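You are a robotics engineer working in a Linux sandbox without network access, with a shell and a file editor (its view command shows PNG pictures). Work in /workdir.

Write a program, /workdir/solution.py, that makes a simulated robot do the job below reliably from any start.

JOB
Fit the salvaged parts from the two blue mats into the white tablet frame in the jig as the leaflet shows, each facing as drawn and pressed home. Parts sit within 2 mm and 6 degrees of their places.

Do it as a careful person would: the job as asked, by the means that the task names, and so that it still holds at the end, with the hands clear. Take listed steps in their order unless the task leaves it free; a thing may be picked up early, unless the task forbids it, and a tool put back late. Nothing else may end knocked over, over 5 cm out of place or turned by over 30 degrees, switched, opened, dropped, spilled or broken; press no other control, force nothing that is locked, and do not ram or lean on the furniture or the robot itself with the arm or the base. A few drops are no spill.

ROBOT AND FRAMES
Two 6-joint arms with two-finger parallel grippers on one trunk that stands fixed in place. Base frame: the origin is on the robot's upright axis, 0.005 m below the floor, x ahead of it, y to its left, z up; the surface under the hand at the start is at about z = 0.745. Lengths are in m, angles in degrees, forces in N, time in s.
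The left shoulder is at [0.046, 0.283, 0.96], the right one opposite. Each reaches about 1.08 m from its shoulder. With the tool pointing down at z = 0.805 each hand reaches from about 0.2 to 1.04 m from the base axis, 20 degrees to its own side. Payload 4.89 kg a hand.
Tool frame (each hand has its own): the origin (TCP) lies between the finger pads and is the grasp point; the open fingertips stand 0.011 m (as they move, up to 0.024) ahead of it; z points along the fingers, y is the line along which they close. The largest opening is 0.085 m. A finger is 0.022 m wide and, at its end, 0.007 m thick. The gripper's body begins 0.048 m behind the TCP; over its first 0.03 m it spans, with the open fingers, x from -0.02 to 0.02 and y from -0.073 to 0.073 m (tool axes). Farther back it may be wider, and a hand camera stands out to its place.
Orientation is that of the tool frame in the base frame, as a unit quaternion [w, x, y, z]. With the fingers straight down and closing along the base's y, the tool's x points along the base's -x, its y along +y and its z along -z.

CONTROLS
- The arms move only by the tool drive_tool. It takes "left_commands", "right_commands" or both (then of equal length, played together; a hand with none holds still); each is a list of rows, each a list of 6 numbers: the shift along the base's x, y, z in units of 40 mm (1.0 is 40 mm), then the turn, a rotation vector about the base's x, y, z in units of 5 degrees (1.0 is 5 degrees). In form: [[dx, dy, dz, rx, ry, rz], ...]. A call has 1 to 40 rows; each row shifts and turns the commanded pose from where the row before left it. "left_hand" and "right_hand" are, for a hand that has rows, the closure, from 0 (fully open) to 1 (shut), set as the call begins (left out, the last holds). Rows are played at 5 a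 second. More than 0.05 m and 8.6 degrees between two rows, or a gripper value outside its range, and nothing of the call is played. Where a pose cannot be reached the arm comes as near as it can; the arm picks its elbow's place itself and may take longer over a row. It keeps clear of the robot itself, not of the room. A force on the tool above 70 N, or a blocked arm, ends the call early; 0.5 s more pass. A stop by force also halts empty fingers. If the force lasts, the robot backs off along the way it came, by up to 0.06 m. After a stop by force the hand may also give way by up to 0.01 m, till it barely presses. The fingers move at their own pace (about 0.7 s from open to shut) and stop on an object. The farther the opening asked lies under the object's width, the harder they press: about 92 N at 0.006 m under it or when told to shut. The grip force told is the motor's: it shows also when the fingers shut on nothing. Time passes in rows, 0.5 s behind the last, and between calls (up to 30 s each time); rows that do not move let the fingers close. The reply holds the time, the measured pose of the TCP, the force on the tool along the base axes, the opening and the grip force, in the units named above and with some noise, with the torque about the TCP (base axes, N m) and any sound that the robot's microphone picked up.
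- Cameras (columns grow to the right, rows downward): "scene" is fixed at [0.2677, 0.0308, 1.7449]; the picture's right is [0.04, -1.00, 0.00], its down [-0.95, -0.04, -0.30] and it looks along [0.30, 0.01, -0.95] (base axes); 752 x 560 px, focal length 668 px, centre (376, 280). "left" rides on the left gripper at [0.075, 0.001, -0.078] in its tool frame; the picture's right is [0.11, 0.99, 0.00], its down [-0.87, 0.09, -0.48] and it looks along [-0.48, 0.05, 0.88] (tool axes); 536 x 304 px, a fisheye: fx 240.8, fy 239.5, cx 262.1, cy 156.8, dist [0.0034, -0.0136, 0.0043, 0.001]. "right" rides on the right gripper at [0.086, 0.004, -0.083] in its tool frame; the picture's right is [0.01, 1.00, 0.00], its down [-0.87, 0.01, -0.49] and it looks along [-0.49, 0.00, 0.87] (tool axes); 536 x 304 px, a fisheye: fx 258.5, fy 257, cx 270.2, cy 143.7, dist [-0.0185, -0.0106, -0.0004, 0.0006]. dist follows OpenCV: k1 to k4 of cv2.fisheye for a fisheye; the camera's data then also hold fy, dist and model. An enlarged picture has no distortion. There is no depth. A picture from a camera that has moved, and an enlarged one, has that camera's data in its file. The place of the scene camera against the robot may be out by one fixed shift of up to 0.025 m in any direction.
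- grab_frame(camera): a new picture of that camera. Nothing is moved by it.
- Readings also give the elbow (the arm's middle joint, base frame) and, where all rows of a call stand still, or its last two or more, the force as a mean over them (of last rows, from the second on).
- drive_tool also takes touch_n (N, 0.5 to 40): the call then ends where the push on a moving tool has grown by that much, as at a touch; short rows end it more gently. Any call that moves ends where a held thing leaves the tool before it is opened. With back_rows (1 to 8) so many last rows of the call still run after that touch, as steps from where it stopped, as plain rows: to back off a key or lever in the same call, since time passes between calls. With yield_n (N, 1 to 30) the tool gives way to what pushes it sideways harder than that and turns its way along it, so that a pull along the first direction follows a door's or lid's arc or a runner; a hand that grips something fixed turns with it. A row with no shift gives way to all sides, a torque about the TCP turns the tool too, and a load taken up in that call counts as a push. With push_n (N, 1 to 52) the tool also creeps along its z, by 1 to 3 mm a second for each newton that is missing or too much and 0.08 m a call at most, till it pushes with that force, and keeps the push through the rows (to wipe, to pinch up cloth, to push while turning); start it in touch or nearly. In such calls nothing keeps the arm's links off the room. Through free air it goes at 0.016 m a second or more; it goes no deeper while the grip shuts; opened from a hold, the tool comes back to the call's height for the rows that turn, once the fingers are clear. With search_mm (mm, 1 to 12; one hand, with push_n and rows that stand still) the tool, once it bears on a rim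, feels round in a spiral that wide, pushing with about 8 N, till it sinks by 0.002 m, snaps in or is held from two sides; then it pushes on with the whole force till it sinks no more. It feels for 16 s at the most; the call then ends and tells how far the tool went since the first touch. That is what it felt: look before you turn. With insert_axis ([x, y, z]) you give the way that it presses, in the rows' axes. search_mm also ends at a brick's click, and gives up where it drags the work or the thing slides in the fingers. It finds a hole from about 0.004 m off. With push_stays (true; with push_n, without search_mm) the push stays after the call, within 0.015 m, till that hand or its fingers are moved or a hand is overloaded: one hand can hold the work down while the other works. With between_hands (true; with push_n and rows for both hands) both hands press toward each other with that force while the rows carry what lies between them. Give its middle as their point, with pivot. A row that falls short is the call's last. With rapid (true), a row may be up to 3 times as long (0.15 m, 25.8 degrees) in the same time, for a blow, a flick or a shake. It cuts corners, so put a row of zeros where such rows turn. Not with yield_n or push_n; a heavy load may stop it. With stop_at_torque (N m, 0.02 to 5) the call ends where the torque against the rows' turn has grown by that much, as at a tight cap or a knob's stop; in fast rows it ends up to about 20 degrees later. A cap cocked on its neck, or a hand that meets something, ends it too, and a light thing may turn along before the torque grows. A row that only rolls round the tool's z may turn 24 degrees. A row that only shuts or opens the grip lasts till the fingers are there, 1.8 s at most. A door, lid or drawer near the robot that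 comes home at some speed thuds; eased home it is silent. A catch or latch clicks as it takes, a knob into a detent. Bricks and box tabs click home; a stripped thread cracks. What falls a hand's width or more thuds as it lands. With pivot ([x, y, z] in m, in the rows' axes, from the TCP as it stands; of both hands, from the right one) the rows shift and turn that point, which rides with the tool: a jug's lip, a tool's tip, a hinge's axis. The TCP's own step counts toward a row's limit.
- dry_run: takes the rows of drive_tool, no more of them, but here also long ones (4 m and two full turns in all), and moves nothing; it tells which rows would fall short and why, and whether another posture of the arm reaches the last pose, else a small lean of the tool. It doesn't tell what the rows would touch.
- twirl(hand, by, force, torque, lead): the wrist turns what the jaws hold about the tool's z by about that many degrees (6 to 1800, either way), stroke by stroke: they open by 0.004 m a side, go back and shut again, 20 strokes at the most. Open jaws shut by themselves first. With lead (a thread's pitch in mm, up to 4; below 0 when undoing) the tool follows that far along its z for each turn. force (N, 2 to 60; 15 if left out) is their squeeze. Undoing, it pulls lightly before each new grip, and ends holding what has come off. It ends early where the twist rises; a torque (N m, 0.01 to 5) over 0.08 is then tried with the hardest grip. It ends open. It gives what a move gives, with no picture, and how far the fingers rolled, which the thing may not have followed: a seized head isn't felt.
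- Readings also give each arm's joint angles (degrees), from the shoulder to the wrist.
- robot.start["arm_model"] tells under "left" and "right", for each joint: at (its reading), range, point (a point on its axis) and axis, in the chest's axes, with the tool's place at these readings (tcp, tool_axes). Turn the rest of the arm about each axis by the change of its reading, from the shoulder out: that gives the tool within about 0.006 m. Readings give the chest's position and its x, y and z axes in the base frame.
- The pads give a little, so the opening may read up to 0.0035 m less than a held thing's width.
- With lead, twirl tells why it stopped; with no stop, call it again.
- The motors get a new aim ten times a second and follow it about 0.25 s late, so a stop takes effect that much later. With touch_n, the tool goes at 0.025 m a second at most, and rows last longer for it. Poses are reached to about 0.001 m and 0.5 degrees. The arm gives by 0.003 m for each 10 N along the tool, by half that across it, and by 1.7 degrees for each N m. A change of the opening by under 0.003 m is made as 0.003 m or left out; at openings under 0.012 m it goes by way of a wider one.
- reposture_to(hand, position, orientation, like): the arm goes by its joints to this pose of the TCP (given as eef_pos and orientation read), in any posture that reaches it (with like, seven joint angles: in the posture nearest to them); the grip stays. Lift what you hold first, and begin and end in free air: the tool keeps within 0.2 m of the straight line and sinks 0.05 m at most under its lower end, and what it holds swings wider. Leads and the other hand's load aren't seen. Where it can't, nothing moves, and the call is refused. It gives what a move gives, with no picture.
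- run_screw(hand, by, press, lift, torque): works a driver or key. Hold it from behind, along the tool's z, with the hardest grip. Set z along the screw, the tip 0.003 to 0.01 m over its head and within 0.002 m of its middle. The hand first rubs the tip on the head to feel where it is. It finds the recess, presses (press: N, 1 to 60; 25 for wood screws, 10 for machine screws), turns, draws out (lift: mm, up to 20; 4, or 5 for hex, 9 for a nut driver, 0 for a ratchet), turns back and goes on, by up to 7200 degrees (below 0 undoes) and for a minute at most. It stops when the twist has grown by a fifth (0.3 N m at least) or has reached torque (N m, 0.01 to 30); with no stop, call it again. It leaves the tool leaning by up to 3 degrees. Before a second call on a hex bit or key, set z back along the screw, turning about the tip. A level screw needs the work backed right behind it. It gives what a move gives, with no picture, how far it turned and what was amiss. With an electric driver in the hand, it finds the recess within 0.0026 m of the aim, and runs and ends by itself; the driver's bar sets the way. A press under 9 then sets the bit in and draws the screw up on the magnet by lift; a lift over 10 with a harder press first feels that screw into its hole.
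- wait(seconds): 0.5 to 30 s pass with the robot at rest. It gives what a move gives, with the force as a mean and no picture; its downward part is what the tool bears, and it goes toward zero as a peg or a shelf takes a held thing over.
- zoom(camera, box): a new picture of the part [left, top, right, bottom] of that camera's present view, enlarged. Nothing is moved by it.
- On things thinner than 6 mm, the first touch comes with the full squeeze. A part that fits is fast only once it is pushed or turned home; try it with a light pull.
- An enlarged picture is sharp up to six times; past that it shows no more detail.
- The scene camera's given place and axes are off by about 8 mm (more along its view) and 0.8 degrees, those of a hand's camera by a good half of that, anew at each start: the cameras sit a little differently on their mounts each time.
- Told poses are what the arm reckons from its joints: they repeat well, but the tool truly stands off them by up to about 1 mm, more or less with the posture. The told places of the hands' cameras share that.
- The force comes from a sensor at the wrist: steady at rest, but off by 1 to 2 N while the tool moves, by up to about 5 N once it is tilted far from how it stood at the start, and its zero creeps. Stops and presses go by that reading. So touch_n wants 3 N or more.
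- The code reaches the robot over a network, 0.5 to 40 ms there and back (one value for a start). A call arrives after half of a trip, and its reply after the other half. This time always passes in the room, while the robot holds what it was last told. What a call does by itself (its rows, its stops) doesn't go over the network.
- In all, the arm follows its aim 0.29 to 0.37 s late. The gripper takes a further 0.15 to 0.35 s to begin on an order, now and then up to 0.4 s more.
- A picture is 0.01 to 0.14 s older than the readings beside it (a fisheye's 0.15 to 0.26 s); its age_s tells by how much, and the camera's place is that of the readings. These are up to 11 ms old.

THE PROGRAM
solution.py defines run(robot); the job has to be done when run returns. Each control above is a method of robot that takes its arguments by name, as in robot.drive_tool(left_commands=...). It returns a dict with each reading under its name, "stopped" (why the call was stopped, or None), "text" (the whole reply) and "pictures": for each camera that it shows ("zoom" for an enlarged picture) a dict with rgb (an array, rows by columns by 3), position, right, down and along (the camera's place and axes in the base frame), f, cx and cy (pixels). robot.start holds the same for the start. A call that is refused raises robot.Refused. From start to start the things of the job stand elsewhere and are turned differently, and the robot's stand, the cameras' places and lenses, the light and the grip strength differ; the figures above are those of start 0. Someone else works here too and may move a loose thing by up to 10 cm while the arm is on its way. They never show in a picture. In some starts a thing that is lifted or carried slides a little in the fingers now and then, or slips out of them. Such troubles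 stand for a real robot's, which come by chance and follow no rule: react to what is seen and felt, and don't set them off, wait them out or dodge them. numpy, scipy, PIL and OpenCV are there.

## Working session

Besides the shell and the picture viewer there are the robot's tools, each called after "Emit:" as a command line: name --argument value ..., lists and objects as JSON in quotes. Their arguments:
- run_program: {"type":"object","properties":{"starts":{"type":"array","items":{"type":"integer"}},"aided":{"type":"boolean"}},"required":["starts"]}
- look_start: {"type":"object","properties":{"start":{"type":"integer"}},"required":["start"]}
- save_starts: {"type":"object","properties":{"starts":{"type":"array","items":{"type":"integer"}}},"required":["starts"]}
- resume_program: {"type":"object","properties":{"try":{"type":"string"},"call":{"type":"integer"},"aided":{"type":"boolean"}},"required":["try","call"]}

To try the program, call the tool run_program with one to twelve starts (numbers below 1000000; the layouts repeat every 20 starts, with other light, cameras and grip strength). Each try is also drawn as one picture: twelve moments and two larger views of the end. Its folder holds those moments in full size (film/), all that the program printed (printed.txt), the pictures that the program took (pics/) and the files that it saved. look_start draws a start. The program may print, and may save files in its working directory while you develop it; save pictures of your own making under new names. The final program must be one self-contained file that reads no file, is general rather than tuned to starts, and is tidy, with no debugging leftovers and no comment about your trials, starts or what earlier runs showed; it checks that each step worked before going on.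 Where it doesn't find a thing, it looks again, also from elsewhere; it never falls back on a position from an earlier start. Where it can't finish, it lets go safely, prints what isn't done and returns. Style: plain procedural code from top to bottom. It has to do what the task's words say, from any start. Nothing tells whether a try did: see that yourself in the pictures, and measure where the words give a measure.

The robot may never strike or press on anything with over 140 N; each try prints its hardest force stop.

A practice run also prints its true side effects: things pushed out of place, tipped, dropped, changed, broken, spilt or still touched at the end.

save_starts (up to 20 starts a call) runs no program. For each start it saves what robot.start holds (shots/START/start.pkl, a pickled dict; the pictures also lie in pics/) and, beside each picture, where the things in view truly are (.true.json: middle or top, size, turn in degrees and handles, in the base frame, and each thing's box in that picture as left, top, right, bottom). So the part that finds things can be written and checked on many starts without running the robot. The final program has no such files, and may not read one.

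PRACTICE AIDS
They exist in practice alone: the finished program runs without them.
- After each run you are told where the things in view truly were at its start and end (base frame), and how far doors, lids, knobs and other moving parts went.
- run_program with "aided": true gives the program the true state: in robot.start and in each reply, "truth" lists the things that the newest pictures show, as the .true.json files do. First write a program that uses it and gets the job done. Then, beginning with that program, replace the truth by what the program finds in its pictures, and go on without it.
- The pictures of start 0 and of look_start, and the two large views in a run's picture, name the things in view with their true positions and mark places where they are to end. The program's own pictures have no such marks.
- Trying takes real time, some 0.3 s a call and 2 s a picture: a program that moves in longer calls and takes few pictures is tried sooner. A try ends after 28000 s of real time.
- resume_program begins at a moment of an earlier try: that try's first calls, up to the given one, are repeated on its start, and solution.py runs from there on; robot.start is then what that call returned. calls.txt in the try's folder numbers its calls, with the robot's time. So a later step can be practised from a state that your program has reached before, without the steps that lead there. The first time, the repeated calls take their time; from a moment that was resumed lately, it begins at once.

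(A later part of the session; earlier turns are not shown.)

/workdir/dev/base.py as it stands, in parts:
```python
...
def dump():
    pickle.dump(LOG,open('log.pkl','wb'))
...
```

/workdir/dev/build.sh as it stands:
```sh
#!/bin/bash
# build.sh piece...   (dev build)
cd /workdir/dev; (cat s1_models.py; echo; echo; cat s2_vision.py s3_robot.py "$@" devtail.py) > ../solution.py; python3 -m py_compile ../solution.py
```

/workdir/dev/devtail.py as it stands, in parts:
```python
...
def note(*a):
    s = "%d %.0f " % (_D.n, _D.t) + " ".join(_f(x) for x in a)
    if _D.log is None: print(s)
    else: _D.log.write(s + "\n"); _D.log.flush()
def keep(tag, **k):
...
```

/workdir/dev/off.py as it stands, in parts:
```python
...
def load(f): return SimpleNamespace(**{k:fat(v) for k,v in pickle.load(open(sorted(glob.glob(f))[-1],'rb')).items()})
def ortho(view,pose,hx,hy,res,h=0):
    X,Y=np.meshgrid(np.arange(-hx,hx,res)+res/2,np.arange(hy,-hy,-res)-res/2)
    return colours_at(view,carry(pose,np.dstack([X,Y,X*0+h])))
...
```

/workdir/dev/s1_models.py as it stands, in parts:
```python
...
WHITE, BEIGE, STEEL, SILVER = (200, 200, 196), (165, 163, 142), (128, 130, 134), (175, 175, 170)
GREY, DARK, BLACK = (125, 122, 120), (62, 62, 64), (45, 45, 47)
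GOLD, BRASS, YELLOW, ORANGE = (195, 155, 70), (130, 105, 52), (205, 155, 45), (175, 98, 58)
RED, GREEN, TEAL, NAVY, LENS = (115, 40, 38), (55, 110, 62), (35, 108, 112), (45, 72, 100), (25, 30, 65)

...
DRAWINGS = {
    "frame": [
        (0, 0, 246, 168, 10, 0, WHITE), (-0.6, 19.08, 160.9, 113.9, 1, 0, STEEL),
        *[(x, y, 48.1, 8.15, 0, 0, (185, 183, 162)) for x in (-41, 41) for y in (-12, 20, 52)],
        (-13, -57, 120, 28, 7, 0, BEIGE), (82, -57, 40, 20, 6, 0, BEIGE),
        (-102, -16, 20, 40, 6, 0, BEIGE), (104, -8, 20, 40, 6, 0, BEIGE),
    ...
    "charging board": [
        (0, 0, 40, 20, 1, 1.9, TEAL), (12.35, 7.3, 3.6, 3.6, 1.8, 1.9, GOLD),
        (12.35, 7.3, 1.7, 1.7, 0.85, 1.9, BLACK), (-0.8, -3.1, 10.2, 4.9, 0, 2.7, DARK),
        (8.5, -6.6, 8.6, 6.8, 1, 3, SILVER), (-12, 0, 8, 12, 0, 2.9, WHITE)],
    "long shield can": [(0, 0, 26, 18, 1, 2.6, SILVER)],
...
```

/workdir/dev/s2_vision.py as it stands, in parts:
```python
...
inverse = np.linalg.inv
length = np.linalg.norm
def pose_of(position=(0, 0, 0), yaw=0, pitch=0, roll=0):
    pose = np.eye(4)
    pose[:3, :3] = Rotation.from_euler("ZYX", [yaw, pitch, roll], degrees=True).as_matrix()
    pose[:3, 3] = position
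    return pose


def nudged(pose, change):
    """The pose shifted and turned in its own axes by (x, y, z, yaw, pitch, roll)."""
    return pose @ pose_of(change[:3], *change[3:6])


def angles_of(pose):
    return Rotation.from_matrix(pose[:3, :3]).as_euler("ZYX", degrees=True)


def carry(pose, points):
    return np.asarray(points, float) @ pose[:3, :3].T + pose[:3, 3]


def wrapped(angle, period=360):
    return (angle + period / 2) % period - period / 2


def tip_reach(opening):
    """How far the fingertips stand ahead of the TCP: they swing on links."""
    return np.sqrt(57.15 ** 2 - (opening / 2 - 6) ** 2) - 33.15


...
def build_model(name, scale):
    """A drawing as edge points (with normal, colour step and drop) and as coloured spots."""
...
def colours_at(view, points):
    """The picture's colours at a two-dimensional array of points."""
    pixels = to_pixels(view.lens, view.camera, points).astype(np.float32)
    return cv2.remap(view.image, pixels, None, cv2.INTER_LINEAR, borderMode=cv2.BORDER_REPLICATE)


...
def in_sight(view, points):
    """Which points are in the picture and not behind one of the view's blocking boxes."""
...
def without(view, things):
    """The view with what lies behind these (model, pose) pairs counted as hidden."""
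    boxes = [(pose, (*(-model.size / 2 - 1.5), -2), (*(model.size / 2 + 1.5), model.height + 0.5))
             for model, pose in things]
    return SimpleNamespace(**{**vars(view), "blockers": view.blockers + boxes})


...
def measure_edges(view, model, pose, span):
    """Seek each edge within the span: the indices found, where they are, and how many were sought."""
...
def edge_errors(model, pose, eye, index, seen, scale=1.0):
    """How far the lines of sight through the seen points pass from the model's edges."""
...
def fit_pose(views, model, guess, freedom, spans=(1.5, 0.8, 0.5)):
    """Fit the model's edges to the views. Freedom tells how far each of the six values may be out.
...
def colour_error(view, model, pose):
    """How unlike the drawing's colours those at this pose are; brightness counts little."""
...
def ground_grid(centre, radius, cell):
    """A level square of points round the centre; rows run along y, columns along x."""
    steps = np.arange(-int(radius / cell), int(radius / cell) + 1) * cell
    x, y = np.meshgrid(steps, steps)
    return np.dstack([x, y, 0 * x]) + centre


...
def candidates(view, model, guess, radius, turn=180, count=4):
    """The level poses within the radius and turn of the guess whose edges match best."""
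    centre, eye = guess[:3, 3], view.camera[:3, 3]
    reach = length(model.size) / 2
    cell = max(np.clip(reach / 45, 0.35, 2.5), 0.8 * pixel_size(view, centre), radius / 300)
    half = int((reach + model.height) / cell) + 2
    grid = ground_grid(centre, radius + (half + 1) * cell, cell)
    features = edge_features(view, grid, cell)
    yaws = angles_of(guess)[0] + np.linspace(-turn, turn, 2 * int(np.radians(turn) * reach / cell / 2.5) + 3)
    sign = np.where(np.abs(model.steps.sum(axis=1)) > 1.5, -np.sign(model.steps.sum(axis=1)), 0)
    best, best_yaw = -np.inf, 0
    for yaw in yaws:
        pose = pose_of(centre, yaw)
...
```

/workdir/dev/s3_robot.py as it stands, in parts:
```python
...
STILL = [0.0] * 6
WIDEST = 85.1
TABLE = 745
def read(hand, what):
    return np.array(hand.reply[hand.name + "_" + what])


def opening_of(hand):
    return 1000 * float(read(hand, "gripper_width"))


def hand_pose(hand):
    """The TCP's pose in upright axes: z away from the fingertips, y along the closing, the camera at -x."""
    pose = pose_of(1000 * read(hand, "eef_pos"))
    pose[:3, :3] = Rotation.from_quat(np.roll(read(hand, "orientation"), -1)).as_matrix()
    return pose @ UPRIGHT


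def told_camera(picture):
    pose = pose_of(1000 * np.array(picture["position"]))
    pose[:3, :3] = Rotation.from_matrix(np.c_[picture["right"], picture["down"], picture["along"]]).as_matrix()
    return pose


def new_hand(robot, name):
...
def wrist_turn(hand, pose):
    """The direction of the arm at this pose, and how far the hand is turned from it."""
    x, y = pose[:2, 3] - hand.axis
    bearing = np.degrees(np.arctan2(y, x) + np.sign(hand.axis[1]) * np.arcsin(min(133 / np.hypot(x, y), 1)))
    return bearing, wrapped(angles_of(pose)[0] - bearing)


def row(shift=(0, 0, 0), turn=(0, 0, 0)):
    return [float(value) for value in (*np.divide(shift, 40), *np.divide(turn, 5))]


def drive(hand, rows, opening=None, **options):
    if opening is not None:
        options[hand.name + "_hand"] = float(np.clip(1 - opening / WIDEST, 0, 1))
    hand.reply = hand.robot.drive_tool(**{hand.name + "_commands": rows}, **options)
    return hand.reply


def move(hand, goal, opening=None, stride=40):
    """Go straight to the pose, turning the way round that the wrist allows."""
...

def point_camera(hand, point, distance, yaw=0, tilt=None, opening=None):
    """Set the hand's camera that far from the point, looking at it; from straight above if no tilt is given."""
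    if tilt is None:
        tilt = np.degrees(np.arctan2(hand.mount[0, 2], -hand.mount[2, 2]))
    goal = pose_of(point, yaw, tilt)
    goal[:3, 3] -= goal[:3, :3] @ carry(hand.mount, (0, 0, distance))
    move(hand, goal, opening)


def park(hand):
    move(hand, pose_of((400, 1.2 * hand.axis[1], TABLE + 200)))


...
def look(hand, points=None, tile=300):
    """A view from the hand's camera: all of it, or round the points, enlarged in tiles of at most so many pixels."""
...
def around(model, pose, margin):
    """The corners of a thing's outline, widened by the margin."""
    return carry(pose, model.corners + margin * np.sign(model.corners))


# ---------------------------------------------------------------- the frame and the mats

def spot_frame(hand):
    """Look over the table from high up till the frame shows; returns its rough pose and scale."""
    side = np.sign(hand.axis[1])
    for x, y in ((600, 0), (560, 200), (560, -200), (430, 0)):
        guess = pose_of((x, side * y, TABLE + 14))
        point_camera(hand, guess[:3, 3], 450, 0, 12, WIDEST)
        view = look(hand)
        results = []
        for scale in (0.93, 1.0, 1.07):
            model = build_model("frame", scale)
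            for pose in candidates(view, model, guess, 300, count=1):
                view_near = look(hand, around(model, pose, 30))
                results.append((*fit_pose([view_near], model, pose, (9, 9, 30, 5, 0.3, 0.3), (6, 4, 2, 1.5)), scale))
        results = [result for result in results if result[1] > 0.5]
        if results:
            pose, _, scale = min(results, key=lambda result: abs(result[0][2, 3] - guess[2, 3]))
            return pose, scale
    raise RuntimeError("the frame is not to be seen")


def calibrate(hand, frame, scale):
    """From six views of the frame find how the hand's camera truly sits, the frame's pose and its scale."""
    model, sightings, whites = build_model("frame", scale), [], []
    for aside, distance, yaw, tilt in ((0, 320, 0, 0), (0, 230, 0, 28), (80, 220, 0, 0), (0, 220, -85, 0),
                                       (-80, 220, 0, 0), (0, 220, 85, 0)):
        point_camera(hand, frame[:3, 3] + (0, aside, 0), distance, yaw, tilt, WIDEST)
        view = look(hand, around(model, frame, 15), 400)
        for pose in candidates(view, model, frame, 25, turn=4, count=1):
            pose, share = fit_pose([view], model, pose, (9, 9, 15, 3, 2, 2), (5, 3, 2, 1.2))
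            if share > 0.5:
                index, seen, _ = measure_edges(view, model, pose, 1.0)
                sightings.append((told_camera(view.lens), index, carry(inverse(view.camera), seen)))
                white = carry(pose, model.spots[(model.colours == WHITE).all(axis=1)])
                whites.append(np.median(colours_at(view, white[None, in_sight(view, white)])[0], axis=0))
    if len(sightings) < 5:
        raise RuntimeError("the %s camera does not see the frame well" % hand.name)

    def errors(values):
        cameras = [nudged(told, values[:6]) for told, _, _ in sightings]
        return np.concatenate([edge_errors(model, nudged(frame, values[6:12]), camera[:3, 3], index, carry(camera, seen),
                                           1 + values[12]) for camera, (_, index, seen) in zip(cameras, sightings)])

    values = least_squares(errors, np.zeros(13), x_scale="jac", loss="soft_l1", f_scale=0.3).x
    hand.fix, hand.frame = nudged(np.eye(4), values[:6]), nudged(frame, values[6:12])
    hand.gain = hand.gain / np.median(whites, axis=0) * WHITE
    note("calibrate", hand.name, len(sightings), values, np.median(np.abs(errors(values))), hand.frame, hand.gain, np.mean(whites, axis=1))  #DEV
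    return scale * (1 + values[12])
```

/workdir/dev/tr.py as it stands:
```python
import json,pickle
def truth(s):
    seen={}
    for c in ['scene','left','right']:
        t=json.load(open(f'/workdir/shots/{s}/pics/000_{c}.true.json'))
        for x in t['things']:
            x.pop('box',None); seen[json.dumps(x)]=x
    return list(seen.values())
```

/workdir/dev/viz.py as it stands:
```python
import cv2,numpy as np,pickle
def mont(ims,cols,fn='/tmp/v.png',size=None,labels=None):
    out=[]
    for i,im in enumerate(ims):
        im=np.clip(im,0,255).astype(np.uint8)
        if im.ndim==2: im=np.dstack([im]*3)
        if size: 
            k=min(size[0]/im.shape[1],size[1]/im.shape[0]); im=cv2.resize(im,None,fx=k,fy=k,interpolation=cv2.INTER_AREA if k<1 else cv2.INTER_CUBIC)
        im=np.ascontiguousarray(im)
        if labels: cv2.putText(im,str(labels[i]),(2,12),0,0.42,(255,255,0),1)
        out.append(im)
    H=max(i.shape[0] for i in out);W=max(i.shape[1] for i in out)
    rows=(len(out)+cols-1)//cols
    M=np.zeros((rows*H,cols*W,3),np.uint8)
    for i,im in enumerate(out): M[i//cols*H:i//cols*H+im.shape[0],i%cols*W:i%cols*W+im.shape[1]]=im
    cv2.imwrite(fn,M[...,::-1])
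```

View /tmp/v.png

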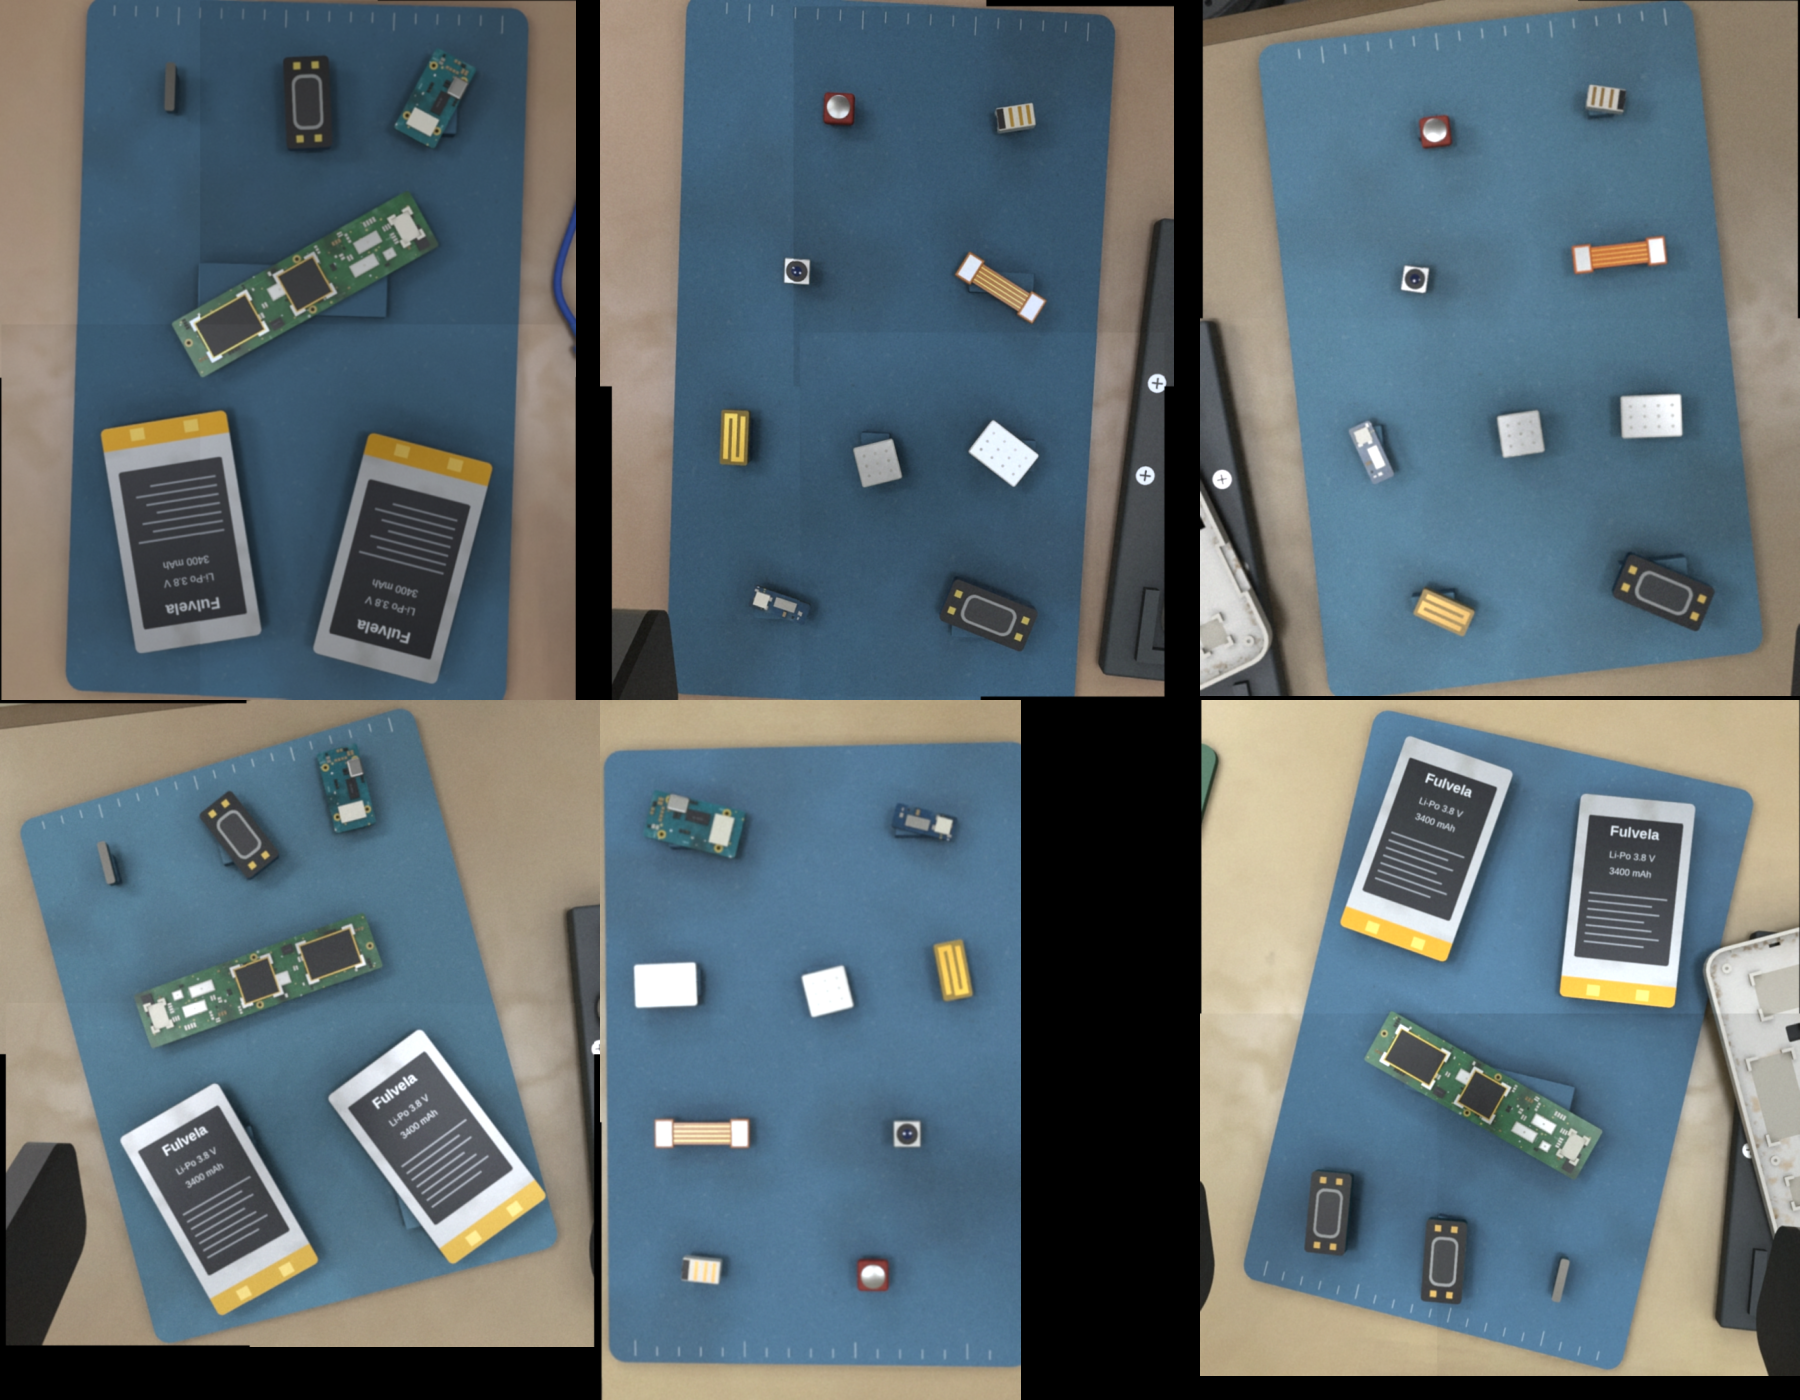

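```bash
cd /workdir/dev; cat > t2.py <<'EOF'
from off import *
cv2.setNumThreads(1)
from multiprocessing import Pool
def one(s):
    d=load(f'../runs/010_start{s}/k*survey.pkl');T=[t for t in truth(s)]
    tn={'battery':'flat tablet battery','speaker':'black tablet speaker','main board':'green main board','charging board':'teal charging board','flex link':'orange flex link','headphone jack':'white headphone jack','aerial block':'gold aerial block','buzzer motor':'red buzzer motor','narrow board':'narrow blue board','side key':'grey side key'}
    out={};t0=time.time()
    for n in list(DRAWINGS)[1:]:
        m=build_model(n,d.scale);res=[]
        for v,mat,fr in zip(d.views,d.mats,d.frames):
            g=pose_of([*mat.mean(0)[:2],fr[2,3]-2])
            for c in candidates(v,m,g,150,count=4):
                p,sh=fit_pose([v],m,c,(3,3,3,5,1,1))
                tt=[t for t in T if t['name']==tn.get(n,n) and length(np.array(t['centre'][:2])*1000-p[:2,3])<5]
                res.append((sh,colour_error(v,m,p),p,wrapped(angles_of(p)[0]-tt[0]['yaw']) if tt else None))
        out[n]=res
    return s,out,time.time()-t0
R=Pool(2).map(one,[1,2,3,4,6,7,14,16,19]);pickle.dump(R,open('/tmp/R.pkl','wb'))
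print([round(r[2]) for r in R])
for n in list(DRAWINGS)[1:]:
    print(n[:8].ljust(8),'T',' '.join('%2d/%2d/%d'%(100*r[0],100*min(r[1],9),r[3]) for s,o,_ in R for r in o[n] if r[3] is not None))
    print('         F',' '.join('%2d/%2d'%(100*r[0],100*min(r[1],9)) for r in sorted([r for s,o,_ in R for r in o[n] if r[3] is None],key=lambda r:r[1]-r[0])[:10]))
EOF
python3 t2.py
```

```text
[101, 102, 105, 103, 112, 117, 112, 113, 106]
main boa T 98/20/0 99/19/0 99/20/0 99/21/0 99/20/0 98/22/0 98/21/0 99/19/0 98/22/0
         F 54/30 55/33 48/27 48/28 47/28 52/32 51/33 49/32 45/29 49/33
charging T 92/30/0 95/22/0 95/21/0 91/26/0 80/35/0 80/30/0 81/25/0 89/38/0 87/30/0
         F 58/54 60/56 60/56 56/56 57/57 54/54 54/56 54/56 55/59 53/57
long shi T 100/10/179 100/12/0 100/18/-179 100/10/179 100/12/0 100/ 5/179 100/17/-179 100/ 4/0 100/11/0
         F 100/15 100/15 100/17 90/17 88/16 88/16 95/24 86/15 100/30 84/14
square s T 100/ 3/90 100/ 6/90 100/ 5/0 100/ 5/90 100/ 9/-179 100/ 4/-89 100/ 5/90 100/ 4/89 100/ 8/-90
         F 100/ 4 100/ 4 100/10 100/10 100/11 100/12 100/13 100/14 100/18 95/15
flex lin T 98/23/0 48/44/11 81/14/0 68/21/0 91/20/179 49/41/168 74/22/0 49/48/0 90/ 9/0 93/16/0 77/12/0 51/32/10 72/38/-179 43/48/-179
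         F 52/40 51/42 47/40 50/44 46/41 45/41 44/40 50/47 44/41 51/51
headphon T 100/11/0 66/25/3 57/20/179 95/11/0 61/22/179 49/30/0 96/13/0 61/21/-179 51/30/0 97/13/0 68/26/0 60/22/179 97/14/0 56/22/179 96/14/0 52/22/177 65/37/179 97/12/0 61/27/0 55/21/-179 98/13/0 69/21/179 60/38/-179 93/17/0 61/22/-179 52/30/0
         F 63/26 55/35 51/34 46/30 45/30 48/35 46/35 55/45 53/44 42/34
side key T 100/ 2/0 86/ 6/0 100/ 2/179 100/ 2/179 67/10/179 100/ 2/0 100/ 2/-179 100/ 2/0 100/ 3/0 100/ 3/179
         F 94/14 93/14 92/14 90/14 90/14 90/14 97/23 86/13 86/14 92/22
camera m T 94/10/-90 90/11/0 94/10/0 92/11/0 92/11/0 97/10/-179 94/17/89 98/15/-89 93/11/-179
         F 48/21 44/21 43/20 39/20 38/19 38/20 36/21 36/21 35/20 36/22
aerial b T 100/11/0 77/20/0 79/19/0 100/13/0 75/25/0 78/21/0 100/15/179 80/22/179 74/24/179 54/40/179 100/17/0 74/27/0 73/26/0 100/20/-179 71/30/-179 75/28/-179 100/22/-179 72/32/-179 100/21/0 73/30/0 69/31/0 65/38/0 100/14/0 75/22/0 81/21/0 68/36/0 100/ 6/0 73/16/0 75/16/0
         F 62/36 55/35 55/37 54/42 55/44 52/45 57/52 41/68 41/68 35/65
buzzer m T 100/18/-91 100/18/89 96/22/-89 98/20/-179 98/20/89 95/21/88 99/19/-90 93/25/-90 100/21/90
         F 66/48 67/50 59/48 65/54 64/56 60/52 64/56 61/53 65/58 58/55
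narrow b T 81/17/0 92/12/0 83/14/0 97/25/0 74/27/0 60/34/0 88/17/0 94/40/0 65/40/0 70/45/0 93/15/0 91/15/0 90/15/0
         F 62/52 55/52 62/67 58/72 54/68 57/75 50/69 45/66 59/81 50/75
speaker  T 100/ 5/0 100/ 5/0 100/ 5/0 61/17/0 100/ 5/0 56/17/0 100/ 5/0 100/ 6/-179 58/15/-179 62/13/179 100/ 6/179 63/15/179 99/ 5/0 100/ 5/0 100/ 6/0 60/15/0 100/ 6/0 100/ 6/179 100/ 6/179 100/ 6/0 100/ 6/0 100/ 6/179 100/ 6/0
         F 62/14 57/11 59/15 56/12 57/13 59/16 56/15 52/11 54/14 53/13
battery  T 100/10/0 100/ 9/0 100/12/0 100/14/0 100/ 9/0 100/10/0 100/12/0 100/11/0 100/11/0 100/ 9/0 99/12/0 99/11/0 99/11/0 100/11/0 100/10/0 99/12/0 99/11/0
         F 75/16 71/23 65/20 56/24 52/25 52/25 53/27 50/25 53/28 48/25
```

```bash
cd /workdir/dev; cat > t3.py <<'EOF'
from off import *
from geo import grid
R=pickle.load(open('/tmp/R.pkl','rb'));rows={}
for s,o,_ in R:
    d=load(f'../runs/010_start{s}/k*survey.pkl')
    for n in ('charging board','narrow board','flex link'):
        sh,ce,p,_=max(o[n],key=lambda r:r[0]-r[1]/2);v=d.views[np.argmin([length(m.mean(0)-p[:3,3]) for m in d.mats])]
        rows.setdefault(n,[]).append(ortho(v,p@np.diag([d.scale]*3+[1]),22,12,0.125,2))
mont([im for n in rows for im in rows[n]+[np.median(rows[n],0)]],5)
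EOF
python3 t3.py
```

```text
(no output)
```

View /tmp/v.png

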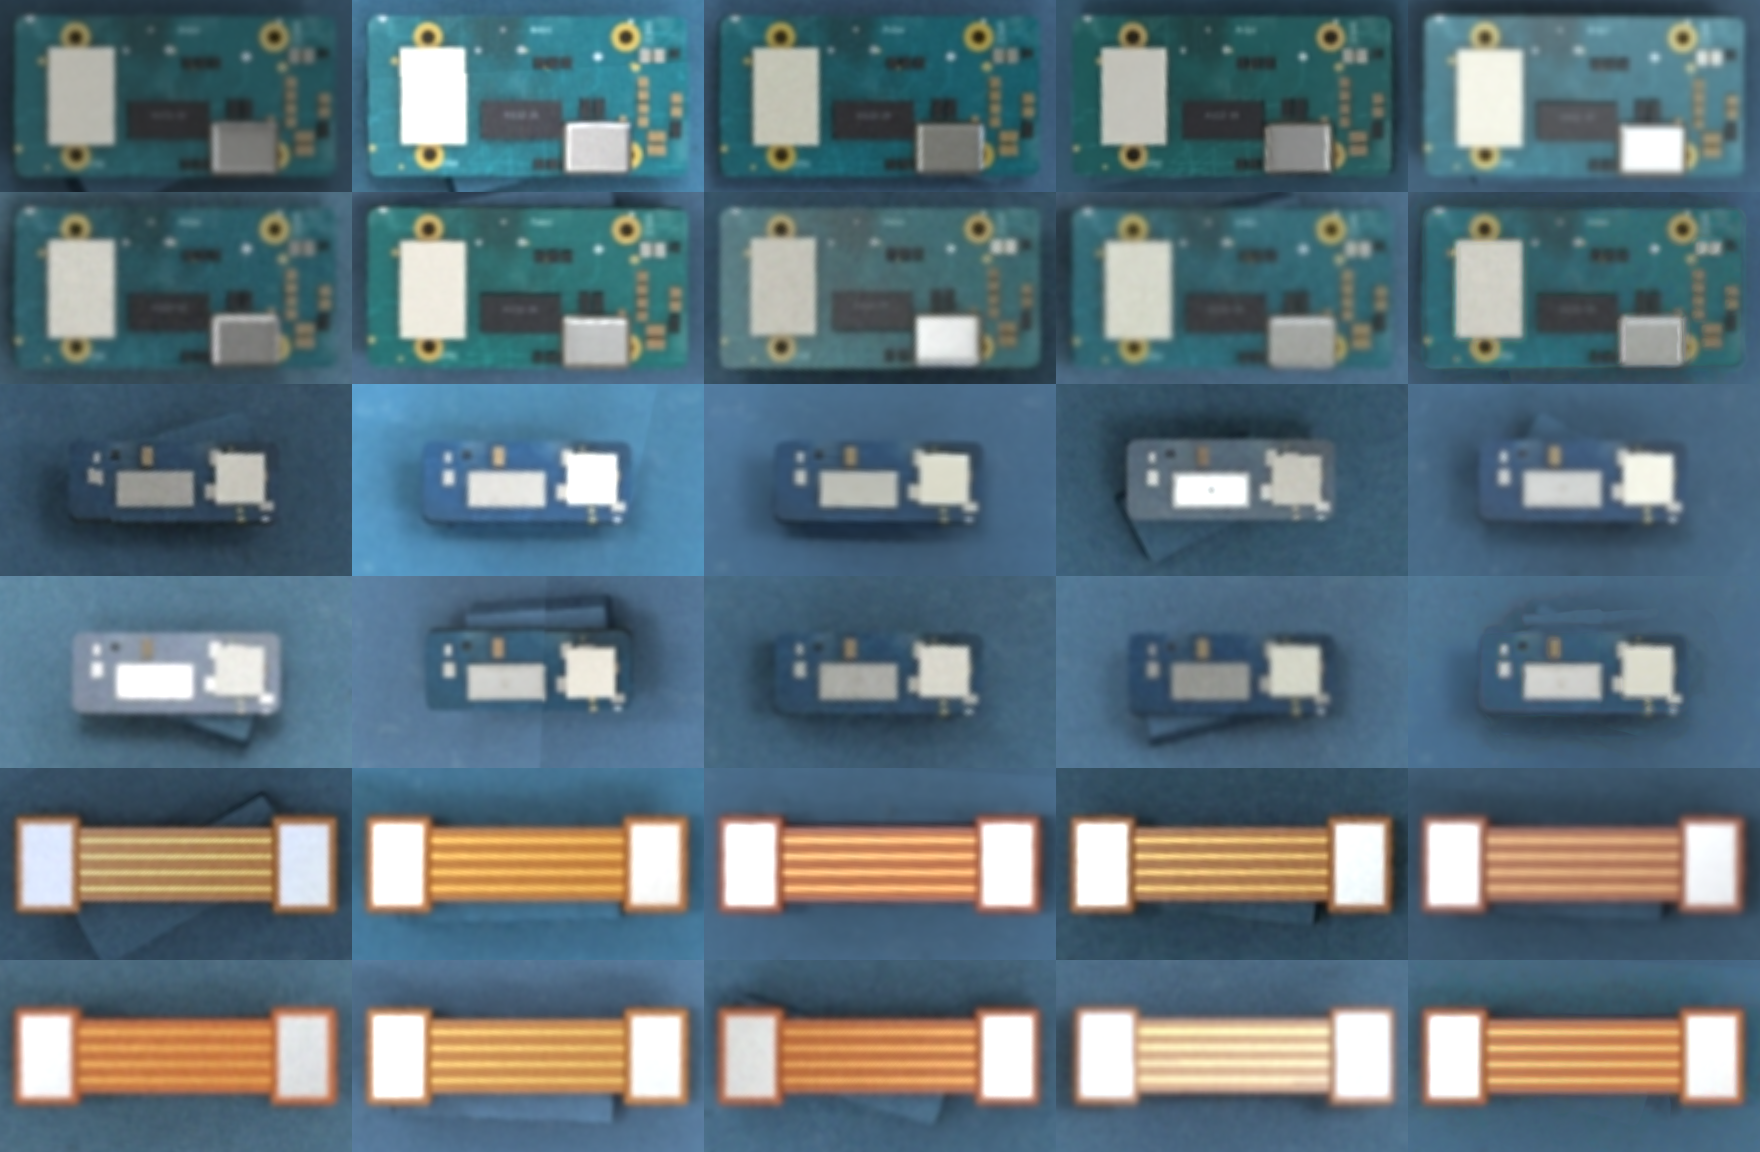

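```bash
cd /workdir/dev; python3 - <<'EOF'
s=open('s1_models.py').read()
s=s.replace('''        (0, 0, 40, 20, 1, 1.9, TEAL), (12.35, 7.3, 3.6, 3.6, 1.8, 1.9, GOLD),
        (12.35, 7.3, 1.7, 1.7, 0.85, 1.9, BLACK), (-0.8, -3.1, 10.2, 4.9, 0, 2.7, DARK),
        (8.5, -6.6, 8.6, 6.8, 1, 3, SILVER), (-12, 0, 8, 12, 0, 2.9, WHITE)],''','''        (0, 0, 40, 20, 1, 1.6, TEAL),
        *[(x, y, size, size, size / 2, 1.6, colour) for size, colour in ((3.6, GOLD), (1.7, BLACK))
          for x, y in ((12.4, 7.3), (-12.4, 7.3), (-12.4, -7.3))],
        (-0.8, -3.1, 10.2, 4.9, 0, 2.5, DARK), (8.5, -6.6, 8.4, 6.6, 1, 2.9, SILVER), (-12, 0, 8, 12, 0, 2.8, WHITE)],''')
s=s.replace('(35, 108, 112)','(45, 105, 112)')
open('s1_models.py','w').write(s)
s=open('s2_vision.py').read()
s=s.replace('radius / 300)','radius / 200)')
s=s.rstrip('\n')+'''


def recognise(view, model, guess, radius, turn=180):
    """How well (up to 1) and where the thing shows best within the radius and turn of the guess."""
    best = 0.0, guess
    for pose in candidates(view, model, guess, radius, turn):
        pose, share = fit_pose([view], model, pose, (3, 3, 1, 5, 1, 1))
        quality = share - 0.5 * colour_error(view, model, pose)
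        if quality > best[0]:
            best = quality, pose
    return best

'''
open('s2_vision.py','w').write(s)
s=open('s3_robot.py').read()
i=s.index('# ---------------------------------------------------------------- the frame and the mats')
s=s[:i].rstrip('\n')+'\n\n'
s=s.replace('''def point_camera(''','''def lower(hand, depth, force=4):
    """Go down slowly by that much at most; tells whether something was touched."""
    return bool(drive(hand, [row((0, 0, -1))] * int(np.ceil(depth)), touch_n=force)["stopped"])


def rise(hand, height, opening=None):
    count = int(height / 25) + 1
    drive(hand, [row((0, 0, height / count))] * count, opening)


def point_camera(''')
open('s3_robot.py','w').write(s)
EOF
cat > s4_survey.py <<'EOF'

# ---------------------------------------------------------------- finding the frame and the parts

def spot_frame(hand):
    """Look over the table from high up till the frame shows; returns its rough pose and scale."""
    for x, y in ((600, 0), (560, 200), (560, -200), (430, 0)):
        guess = pose_of((x, y, TABLE + 12))
        point_camera(hand, guess[:3, 3], 450, 0, 12, WIDEST)
        view = look(hand)
        for scale in (1.0, 0.94, 1.06, 0.88, 1.12):
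            model = build_model("frame", scale)
            for pose in candidates(view, model, guess, 300, count=1):
                nearer = look(hand, around(model, pose, 30))
                pose, share = fit_pose([nearer], model, pose, (9, 9, 30, 5, 0.3, 0.3), (6, 4, 2, 1.5))
                if share > 0.6:
                    eye = nearer.camera[:3, 3]
                    stretch = (guess[2, 3] - eye[2]) / (pose[2, 3] - eye[2])
                    return pose_of(eye + stretch * (pose[:3, 3] - eye), angles_of(pose)[0]), scale * stretch
    raise RuntimeError("the frame is not to be seen")


def sight_frame(view, model, guess, radius, turn):
    """The frame's pose in this view, or None."""
    for height in (0, -8, 8, -16, 16):
        for pose in candidates(view, model, nudged(guess, (0, 0, height)), radius, turn, count=1):
            pose, share = fit_pose([view], model, pose, (9, 9, 15, 3, 2, 2), (5, 3, 2, 1.2))
            if share > 0.6:
                return pose
    return None


def calibrate(hand, frame, scale):
    """From six views of the frame and a touch, find how the hand's camera sits, the frame's pose and its scale."""
    model, sightings, whites = build_model("frame", scale), [], []
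    for aside, distance, yaw, tilt in ((0, 320, 0, 0), (0, 220, -85, 0), (80, 220, 0, 0), (0, 220, 85, 0),
                                       (-80, 220, 0, 0), (0, 170, 0, 20)):
        point_camera(hand, frame[:3, 3] + (0, aside, 0), distance, yaw, tilt, WIDEST)
        view = look(hand, around(model, frame, 15), 600)
        pose = sight_frame(view, model, frame, 30, 4)
        if pose is not None:
            index, seen, _ = measure_edges(view, model, pose, 1.0)
            sightings.append((told_camera(view.lens), index, carry(inverse(view.camera), seen)))
            white = carry(pose, model.spots[(model.colours == WHITE).all(axis=1)])
            whites.append(np.median(colours_at(view, white[None, in_sight(view, white)])[0], axis=0))
    if len(sightings) < 5:
        raise RuntimeError("the %s camera does not see the frame well" % hand.name)

    def errors(values, touches):
        pose, cameras = nudged(frame, values[6:12]), [nudged(told, values[:6]) for told, _, _ in sightings]
        return np.concatenate([edge_errors(model, pose, camera[:3, 3], index, carry(camera, seen), 1 + values[12])
                               for camera, (_, index, seen) in zip(cameras, sightings)]
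                              + [np.full(300, carry(inverse(pose), tip)[2]) for tip in touches])

    values = least_squares(errors, np.zeros(13), x_scale="jac", loss="soft_l1", f_scale=0.3, args=([],)).x
    move(hand, pose_of(nudged(frame, values[6:12])[:3, 3] + (0, 0, tip_reach(0) + 14)), 0)
    if not lower(hand, 28):
        raise RuntimeError("the %s hand does not feel the frame" % hand.name)
    tip = carry(hand_pose(hand), (0, 0, -tip_reach(0)))
    note("touch", carry(inverse(nudged(frame, values[6:12])), tip), hand.reply["text"][-300:].replace("\n", " / "))  #DEV
    rise(hand, 60)
    values = least_squares(errors, values, x_scale="jac", loss="soft_l1", f_scale=0.3, args=([tip],)).x
    hand.fix, hand.frame = nudged(np.eye(4), values[:6]), nudged(frame, values[6:12])
    hand.gain = hand.gain / np.median(whites, axis=0) * WHITE
    note("calibrate", hand.name, len(sightings), values[:6], 1000 * scale * (1 + values[12]), np.median(np.abs(errors(values, []))), hand.frame)  #DEV
    return scale * (1 + values[12])


def find_mats(hand):
    """The corners of the two blue mats."""
    centre, cell = hand.frame[:3, 3] - (0, 0, 10), 3
    grid = ground_grid(centre, 650, cell)
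    mask = np.zeros(grid.shape[:2], bool)
    for aside in (0, 150, -150):
        point_camera(hand, centre + (-20, aside, 0), 480, 0, 12, WIDEST)
        view = look(hand)
        red, green, blue = colours_at(view, grid).transpose(2, 0, 1)
        mask |= (blue > 1.3 * red) & (blue > green) & (blue > 40) & in_sight(view, grid)
        solid = cv2.morphologyEx(mask.astype(np.uint8), cv2.MORPH_OPEN, np.ones((3, 3), np.uint8))
        boxes = [cv2.minAreaRect(outline) for outline in cv2.findContours(solid, cv2.RETR_EXTERNAL, cv2.CHAIN_APPROX_SIMPLE)[0]
                 if cv2.contourArea(outline) * cell ** 2 > 20000]
        mats = [grid[0, 0] + np.c_[cell * cv2.boxPoints(box), np.zeros(4)] for box in boxes]
        if len(mats) >= 2:
            return sorted(mats, key=lambda mat: length(mat.mean(axis=0) - centre))[:2]
    raise RuntimeError("the two blue mats are not to be seen")


def survey_mat(hand, mat, tilt=12):
    middle = pose_of(np.r_[mat[:, :2].mean(axis=0), hand.frame[2, 3] - 3])
    point_camera(hand, middle[:3, 3], 380, 0, tilt, WIDEST)
    return look(hand, mat, 130), middle


def spot_parts(parts, surveys):
    """Give each part the place where it shows best; the richly marked ones choose first."""
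    taken = []
    for part in sorted(parts, key=lambda part: (len(DRAWINGS[part.name]) == 1, -part.model.size.prod())):
        quality, pose = max((recognise(without(view, taken), part.model, middle, 150) for view, middle in surveys),
                            key=lambda found: found[0])
        note("spot", part.name, quality, pose)  #DEV
        if quality > 0.45:
            part.pose = pose
            taken.append((part.model, pose))

EOF
cat > x2.py <<'EOF'

STEPS = [
    ("charging board", (82, -57, 0), 0, 360, 0.0), ("main board", (-13, -57, 0), 0, 360, 0.3),
    ("square shield can", (-13, -57, 2.8), 0, 90, 0.0), ("long shield can", (-51, -57, 2.8), 0, 180, 0.0),
    ("flex link", (54, -57, 2.8), 0, 180, 0.0),
    ("headphone jack", (-103, -61, 0), 0, 360, 2.2), ("side key", (-121, 44.6, 0), 90, 180, 2.2),
    ("camera module", (-99, 66, 0), 0, 90, 2.5), ("aerial block", (-93, 30, 0), 90, 180, 0.8),
    ("buzzer motor", (104, 38, 0), 0, 90, 2.0), ("narrow board", (96, 68, 0), 90, 360, 0.0),
    ("speaker", (-102, -16, 0), 0, 180, 2.2), ("speaker", (104, -8, 0), 0, 180, 2.2),
    ("battery", (-41, 20, 0), 90, 360, 0.8), ("battery", (41, 20, 0), 90, 360, 0.8)]

def truth_of(hand, part):
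    out = []
    for t in (hand.robot.grab_frame(camera=hand.name).get("truth") or []):
        if "centre" in t and length(np.array(t["centre"]) * 1000 - part.pose[:3, 3]) < 12: out.append((t["name"], t["centre"], t.get("yaw"), t.get("tilt")))
    return out

def choose(hands, part):
    options = []
    for hand in hands:
        for flip in (0, 180):
            for same in range(0, 360, part.period):
                pose = nudged(part.pose, (0, 0, 0, same))
                ends = [nudged(p, (0, 0, 0, part.turn + flip)) for p in (pose, hand.frame @ part.seat)]
                reach = max(length(e[:2, 3] - hand.axis) for e in ends)
                cost = reach / 100 + sum(1000 * (abs(wrist_turn(hand, e)[1]) > 168) for e in ends) + 2 * max(0, -ends[0][0, 0]) + max(0, -ends[1][0, 0]) * (4 if part.seat[1, 3] > 40 else 1)
                options.append((cost, hand, pose, part.turn + flip))
    return min(options, key=lambda o: o[0])[1:]

def lattice_step(hand, model, pose, goal):
    """The whole-step move that brings the held part most nearly over the goal."""
    tcp, best = hand_pose(hand)[:3, 3], (np.inf,)
    now, wanted = carry(pose, model.corners) - tcp, carry(goal, model.corners) - tcp
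    ideal = Rotation.from_matrix(goal[:3, :3] @ pose[:3, :3].T).as_rotvec(degrees=True)
    for steps in itertools.product(range(-3, 4), range(-3, 4), range(-1, 2)):
        turn = (np.rint(2 * ideal) + steps) / 2
        gaps = wanted - Rotation.from_rotvec(turn, degrees=True).apply(now)
        shift = np.rint(gaps.mean(axis=0)) * (1, 1, 0)
        cost = length((gaps - shift)[:, :2], axis=1).max() + 0.3 * np.ptp(gaps[:, 2])
        if cost < best[0]:
            best = cost, shift, turn
    return best[1:]

def fit_part(hands, part, parts, frame_model):
    hand, part.pose, turn = choose(hands, part)
    for other in hands:
        if other is not hand and hand_pose(other)[2, 3] < TABLE + 190: park(other)
    model = part.model
    width = model.size[1 if turn % 180 == 0 else 0]
    if part.name == "flex link": width *= 0.75
    yaw = angles_of(part.pose)[0] + turn
    note("=====", part.name, hand.name, turn, yaw)
    point_camera(hand, part.pose[:3, 3], 175, yaw, 18, min(width + 14, WIDEST))
    first = look(hand, around(model, part.pose, 15))
    q, part.pose = recognise(first, model, part.pose, 10, 15)
    lift = part.tips + tip_reach(width)
    move(hand, pose_of(part.pose[:3, 3] + (0, 0, lift + 15), angles_of(part.pose)[0] + turn))
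    second = look(hand, around(model, part.pose, 15))
    part.pose, share = fit_pose([first, second], model, part.pose, (3, 3, 5, 5, 1, 1), (3, 1.5, 0.8, 0.5))
    note("seen", q, share, part.pose)
    keep("pick " + part.name, views=[first, second], pose=part.pose, scale=part.scale)
    for deeper in (0, 1, 2):
        move(hand, pose_of(part.pose[:3, 3] + (0, 0, lift - deeper), angles_of(part.pose)[0] + turn), stride=8)
        drive(hand, [STILL], width - 3)
        held = inverse(hand_pose(hand)) @ part.pose
        note("grip", opening_of(hand), width, read(hand, "grasp_force"), "tips over foot", -held[2, 3] - tip_reach(width), held)
        if read(hand, "grasp_force") > 8: break
        drive(hand, [STILL], width + 10)
    drive(hand, [row((0, 0, 3))] * 2 + [row((0, 0, 12))] * 2)
    held[1, 3] = 0
    seat = hand.frame @ part.seat
    move(hand, nudged(seat, (0, 0, 28)) @ inverse(held))
    move(hand, nudged(seat, (0, 0, 6)) @ inverse(held), stride=12)
    for attempt in range(4):
        pose = hand_pose(hand) @ held
        wide = without(look(hand, around(frame_model, hand.frame, 0), 600), [(model, pose)] + [(p.model, p.pose) for p in parts if p.done])
        frame, fshare = fit_pose([wide], frame_model, hand.frame, (2, 2, 2, 1, 1, 1), (2, 1.2, 0.8))
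        near = look(hand, around(model, pose, 12), 600)
        pose2, share = fit_pose([near], model, pose, (2, 2, 0.3, 3, 2, 2))
        seat = frame @ part.seat
        gaps = carry(inverse(seat) @ pose2, model.corners) - model.corners
        note("hover", fshare, inverse(hand.frame @ part.seat) @ seat, share, inverse(pose) @ pose2, "rel", inverse(seat) @ pose2)
        keep("hover " + part.name, views=[wide, near], pose=pose2, frame=frame, scale=part.scale, tool=hand_pose(hand))
        if np.abs(gaps[:, :2]).max() < 0.25: break
        shift, rot = lattice_step(hand, model, pose2, seat)
        note("step", shift, rot)
        if not (shift.any() or rot.any()): break
        drive(hand, [row(shift, rot), STILL, STILL])
    held = inverse(hand_pose(hand)) @ pose2
    lower(hand, 10, 5)
    note("landed", inverse(seat) @ hand_pose(hand) @ held)
    near = look(hand, around(model, seat, 12), 600)
    pose2, share = fit_pose([near], model, hand_pose(hand) @ held, (2, 2, 0.3, 3, 2, 2))
    note("landed seen", share, inverse(seat) @ pose2)
    drive(hand, [STILL], width + 3)
    rise(hand, 18)
    drive(hand, [STILL], 0)
    after = look(hand, around(model, seat, 12), 600)
    part.pose, share = fit_pose([after], model, seat, (2, 2, 2, 3, 5, 5))
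    note("released", share, inverse(seat) @ part.pose, truth_of(hand, part))
    move(hand, nudged(seat, (0, 0, tip_reach(0) + model.height + 5, turn)), stride=8)
    lower(hand, 10)
    note("top", (inverse(seat) @ hand_pose(hand))[2, 3] - tip_reach(0), model.height)
    for force in (8, 16, 30, 50):
        drive(hand, [STILL] * 6, push_n=force)
        note("press", force, (inverse(seat) @ hand_pose(hand))[2, 3] - tip_reach(0))
        if "click" in hand.reply["text"]: break
    rise(hand, 40)
    drive(hand, [STILL] * 2)
    last = look(hand, around(model, seat, 12), 600)
    part.pose, share = fit_pose([last], model, seat, (2, 2, 2, 3, 5, 5))
    note("pressed", share, inverse(seat) @ part.pose, truth_of(hand, part))
    keep("end " + part.name, views=[near, after, last], pose=part.pose, seat=seat, scale=part.scale)
    part.done = True
    rise(hand, 40)

def run(robot):
    left, right = hands = [new_hand(robot, n) for n in ("left", "right")]
    park(right)
    frame, scale = spot_frame(left)
    scale = calibrate(left, frame, scale)
    mats = sorted(find_mats(left), key=lambda m: -m[:, 1].mean())
    surveys = [survey_mat(left, mats[0])]
    park(left)
    scale = (scale + calibrate(right, left.frame, scale)) / 2
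    surveys.append(survey_mat(right, mats[1]))
    parts = [SimpleNamespace(name=name, model=build_model(name, scale), seat=pose_of(np.multiply(seat, scale)), turn=turn, period=period, tips=tips, pose=None, done=False, scale=scale)
             for name, seat, turn, period, tips in STEPS]
    spot_parts(parts, surveys)
    for part in parts:
        try: fit_part(hands, part, parts, build_model("frame", scale))
        except RuntimeError as e:
            note("ERR", e); break
    for hand in hands: park(hand)
EOF
./build.sh s4_survey.py x2.py
```

```text
(no output)
```

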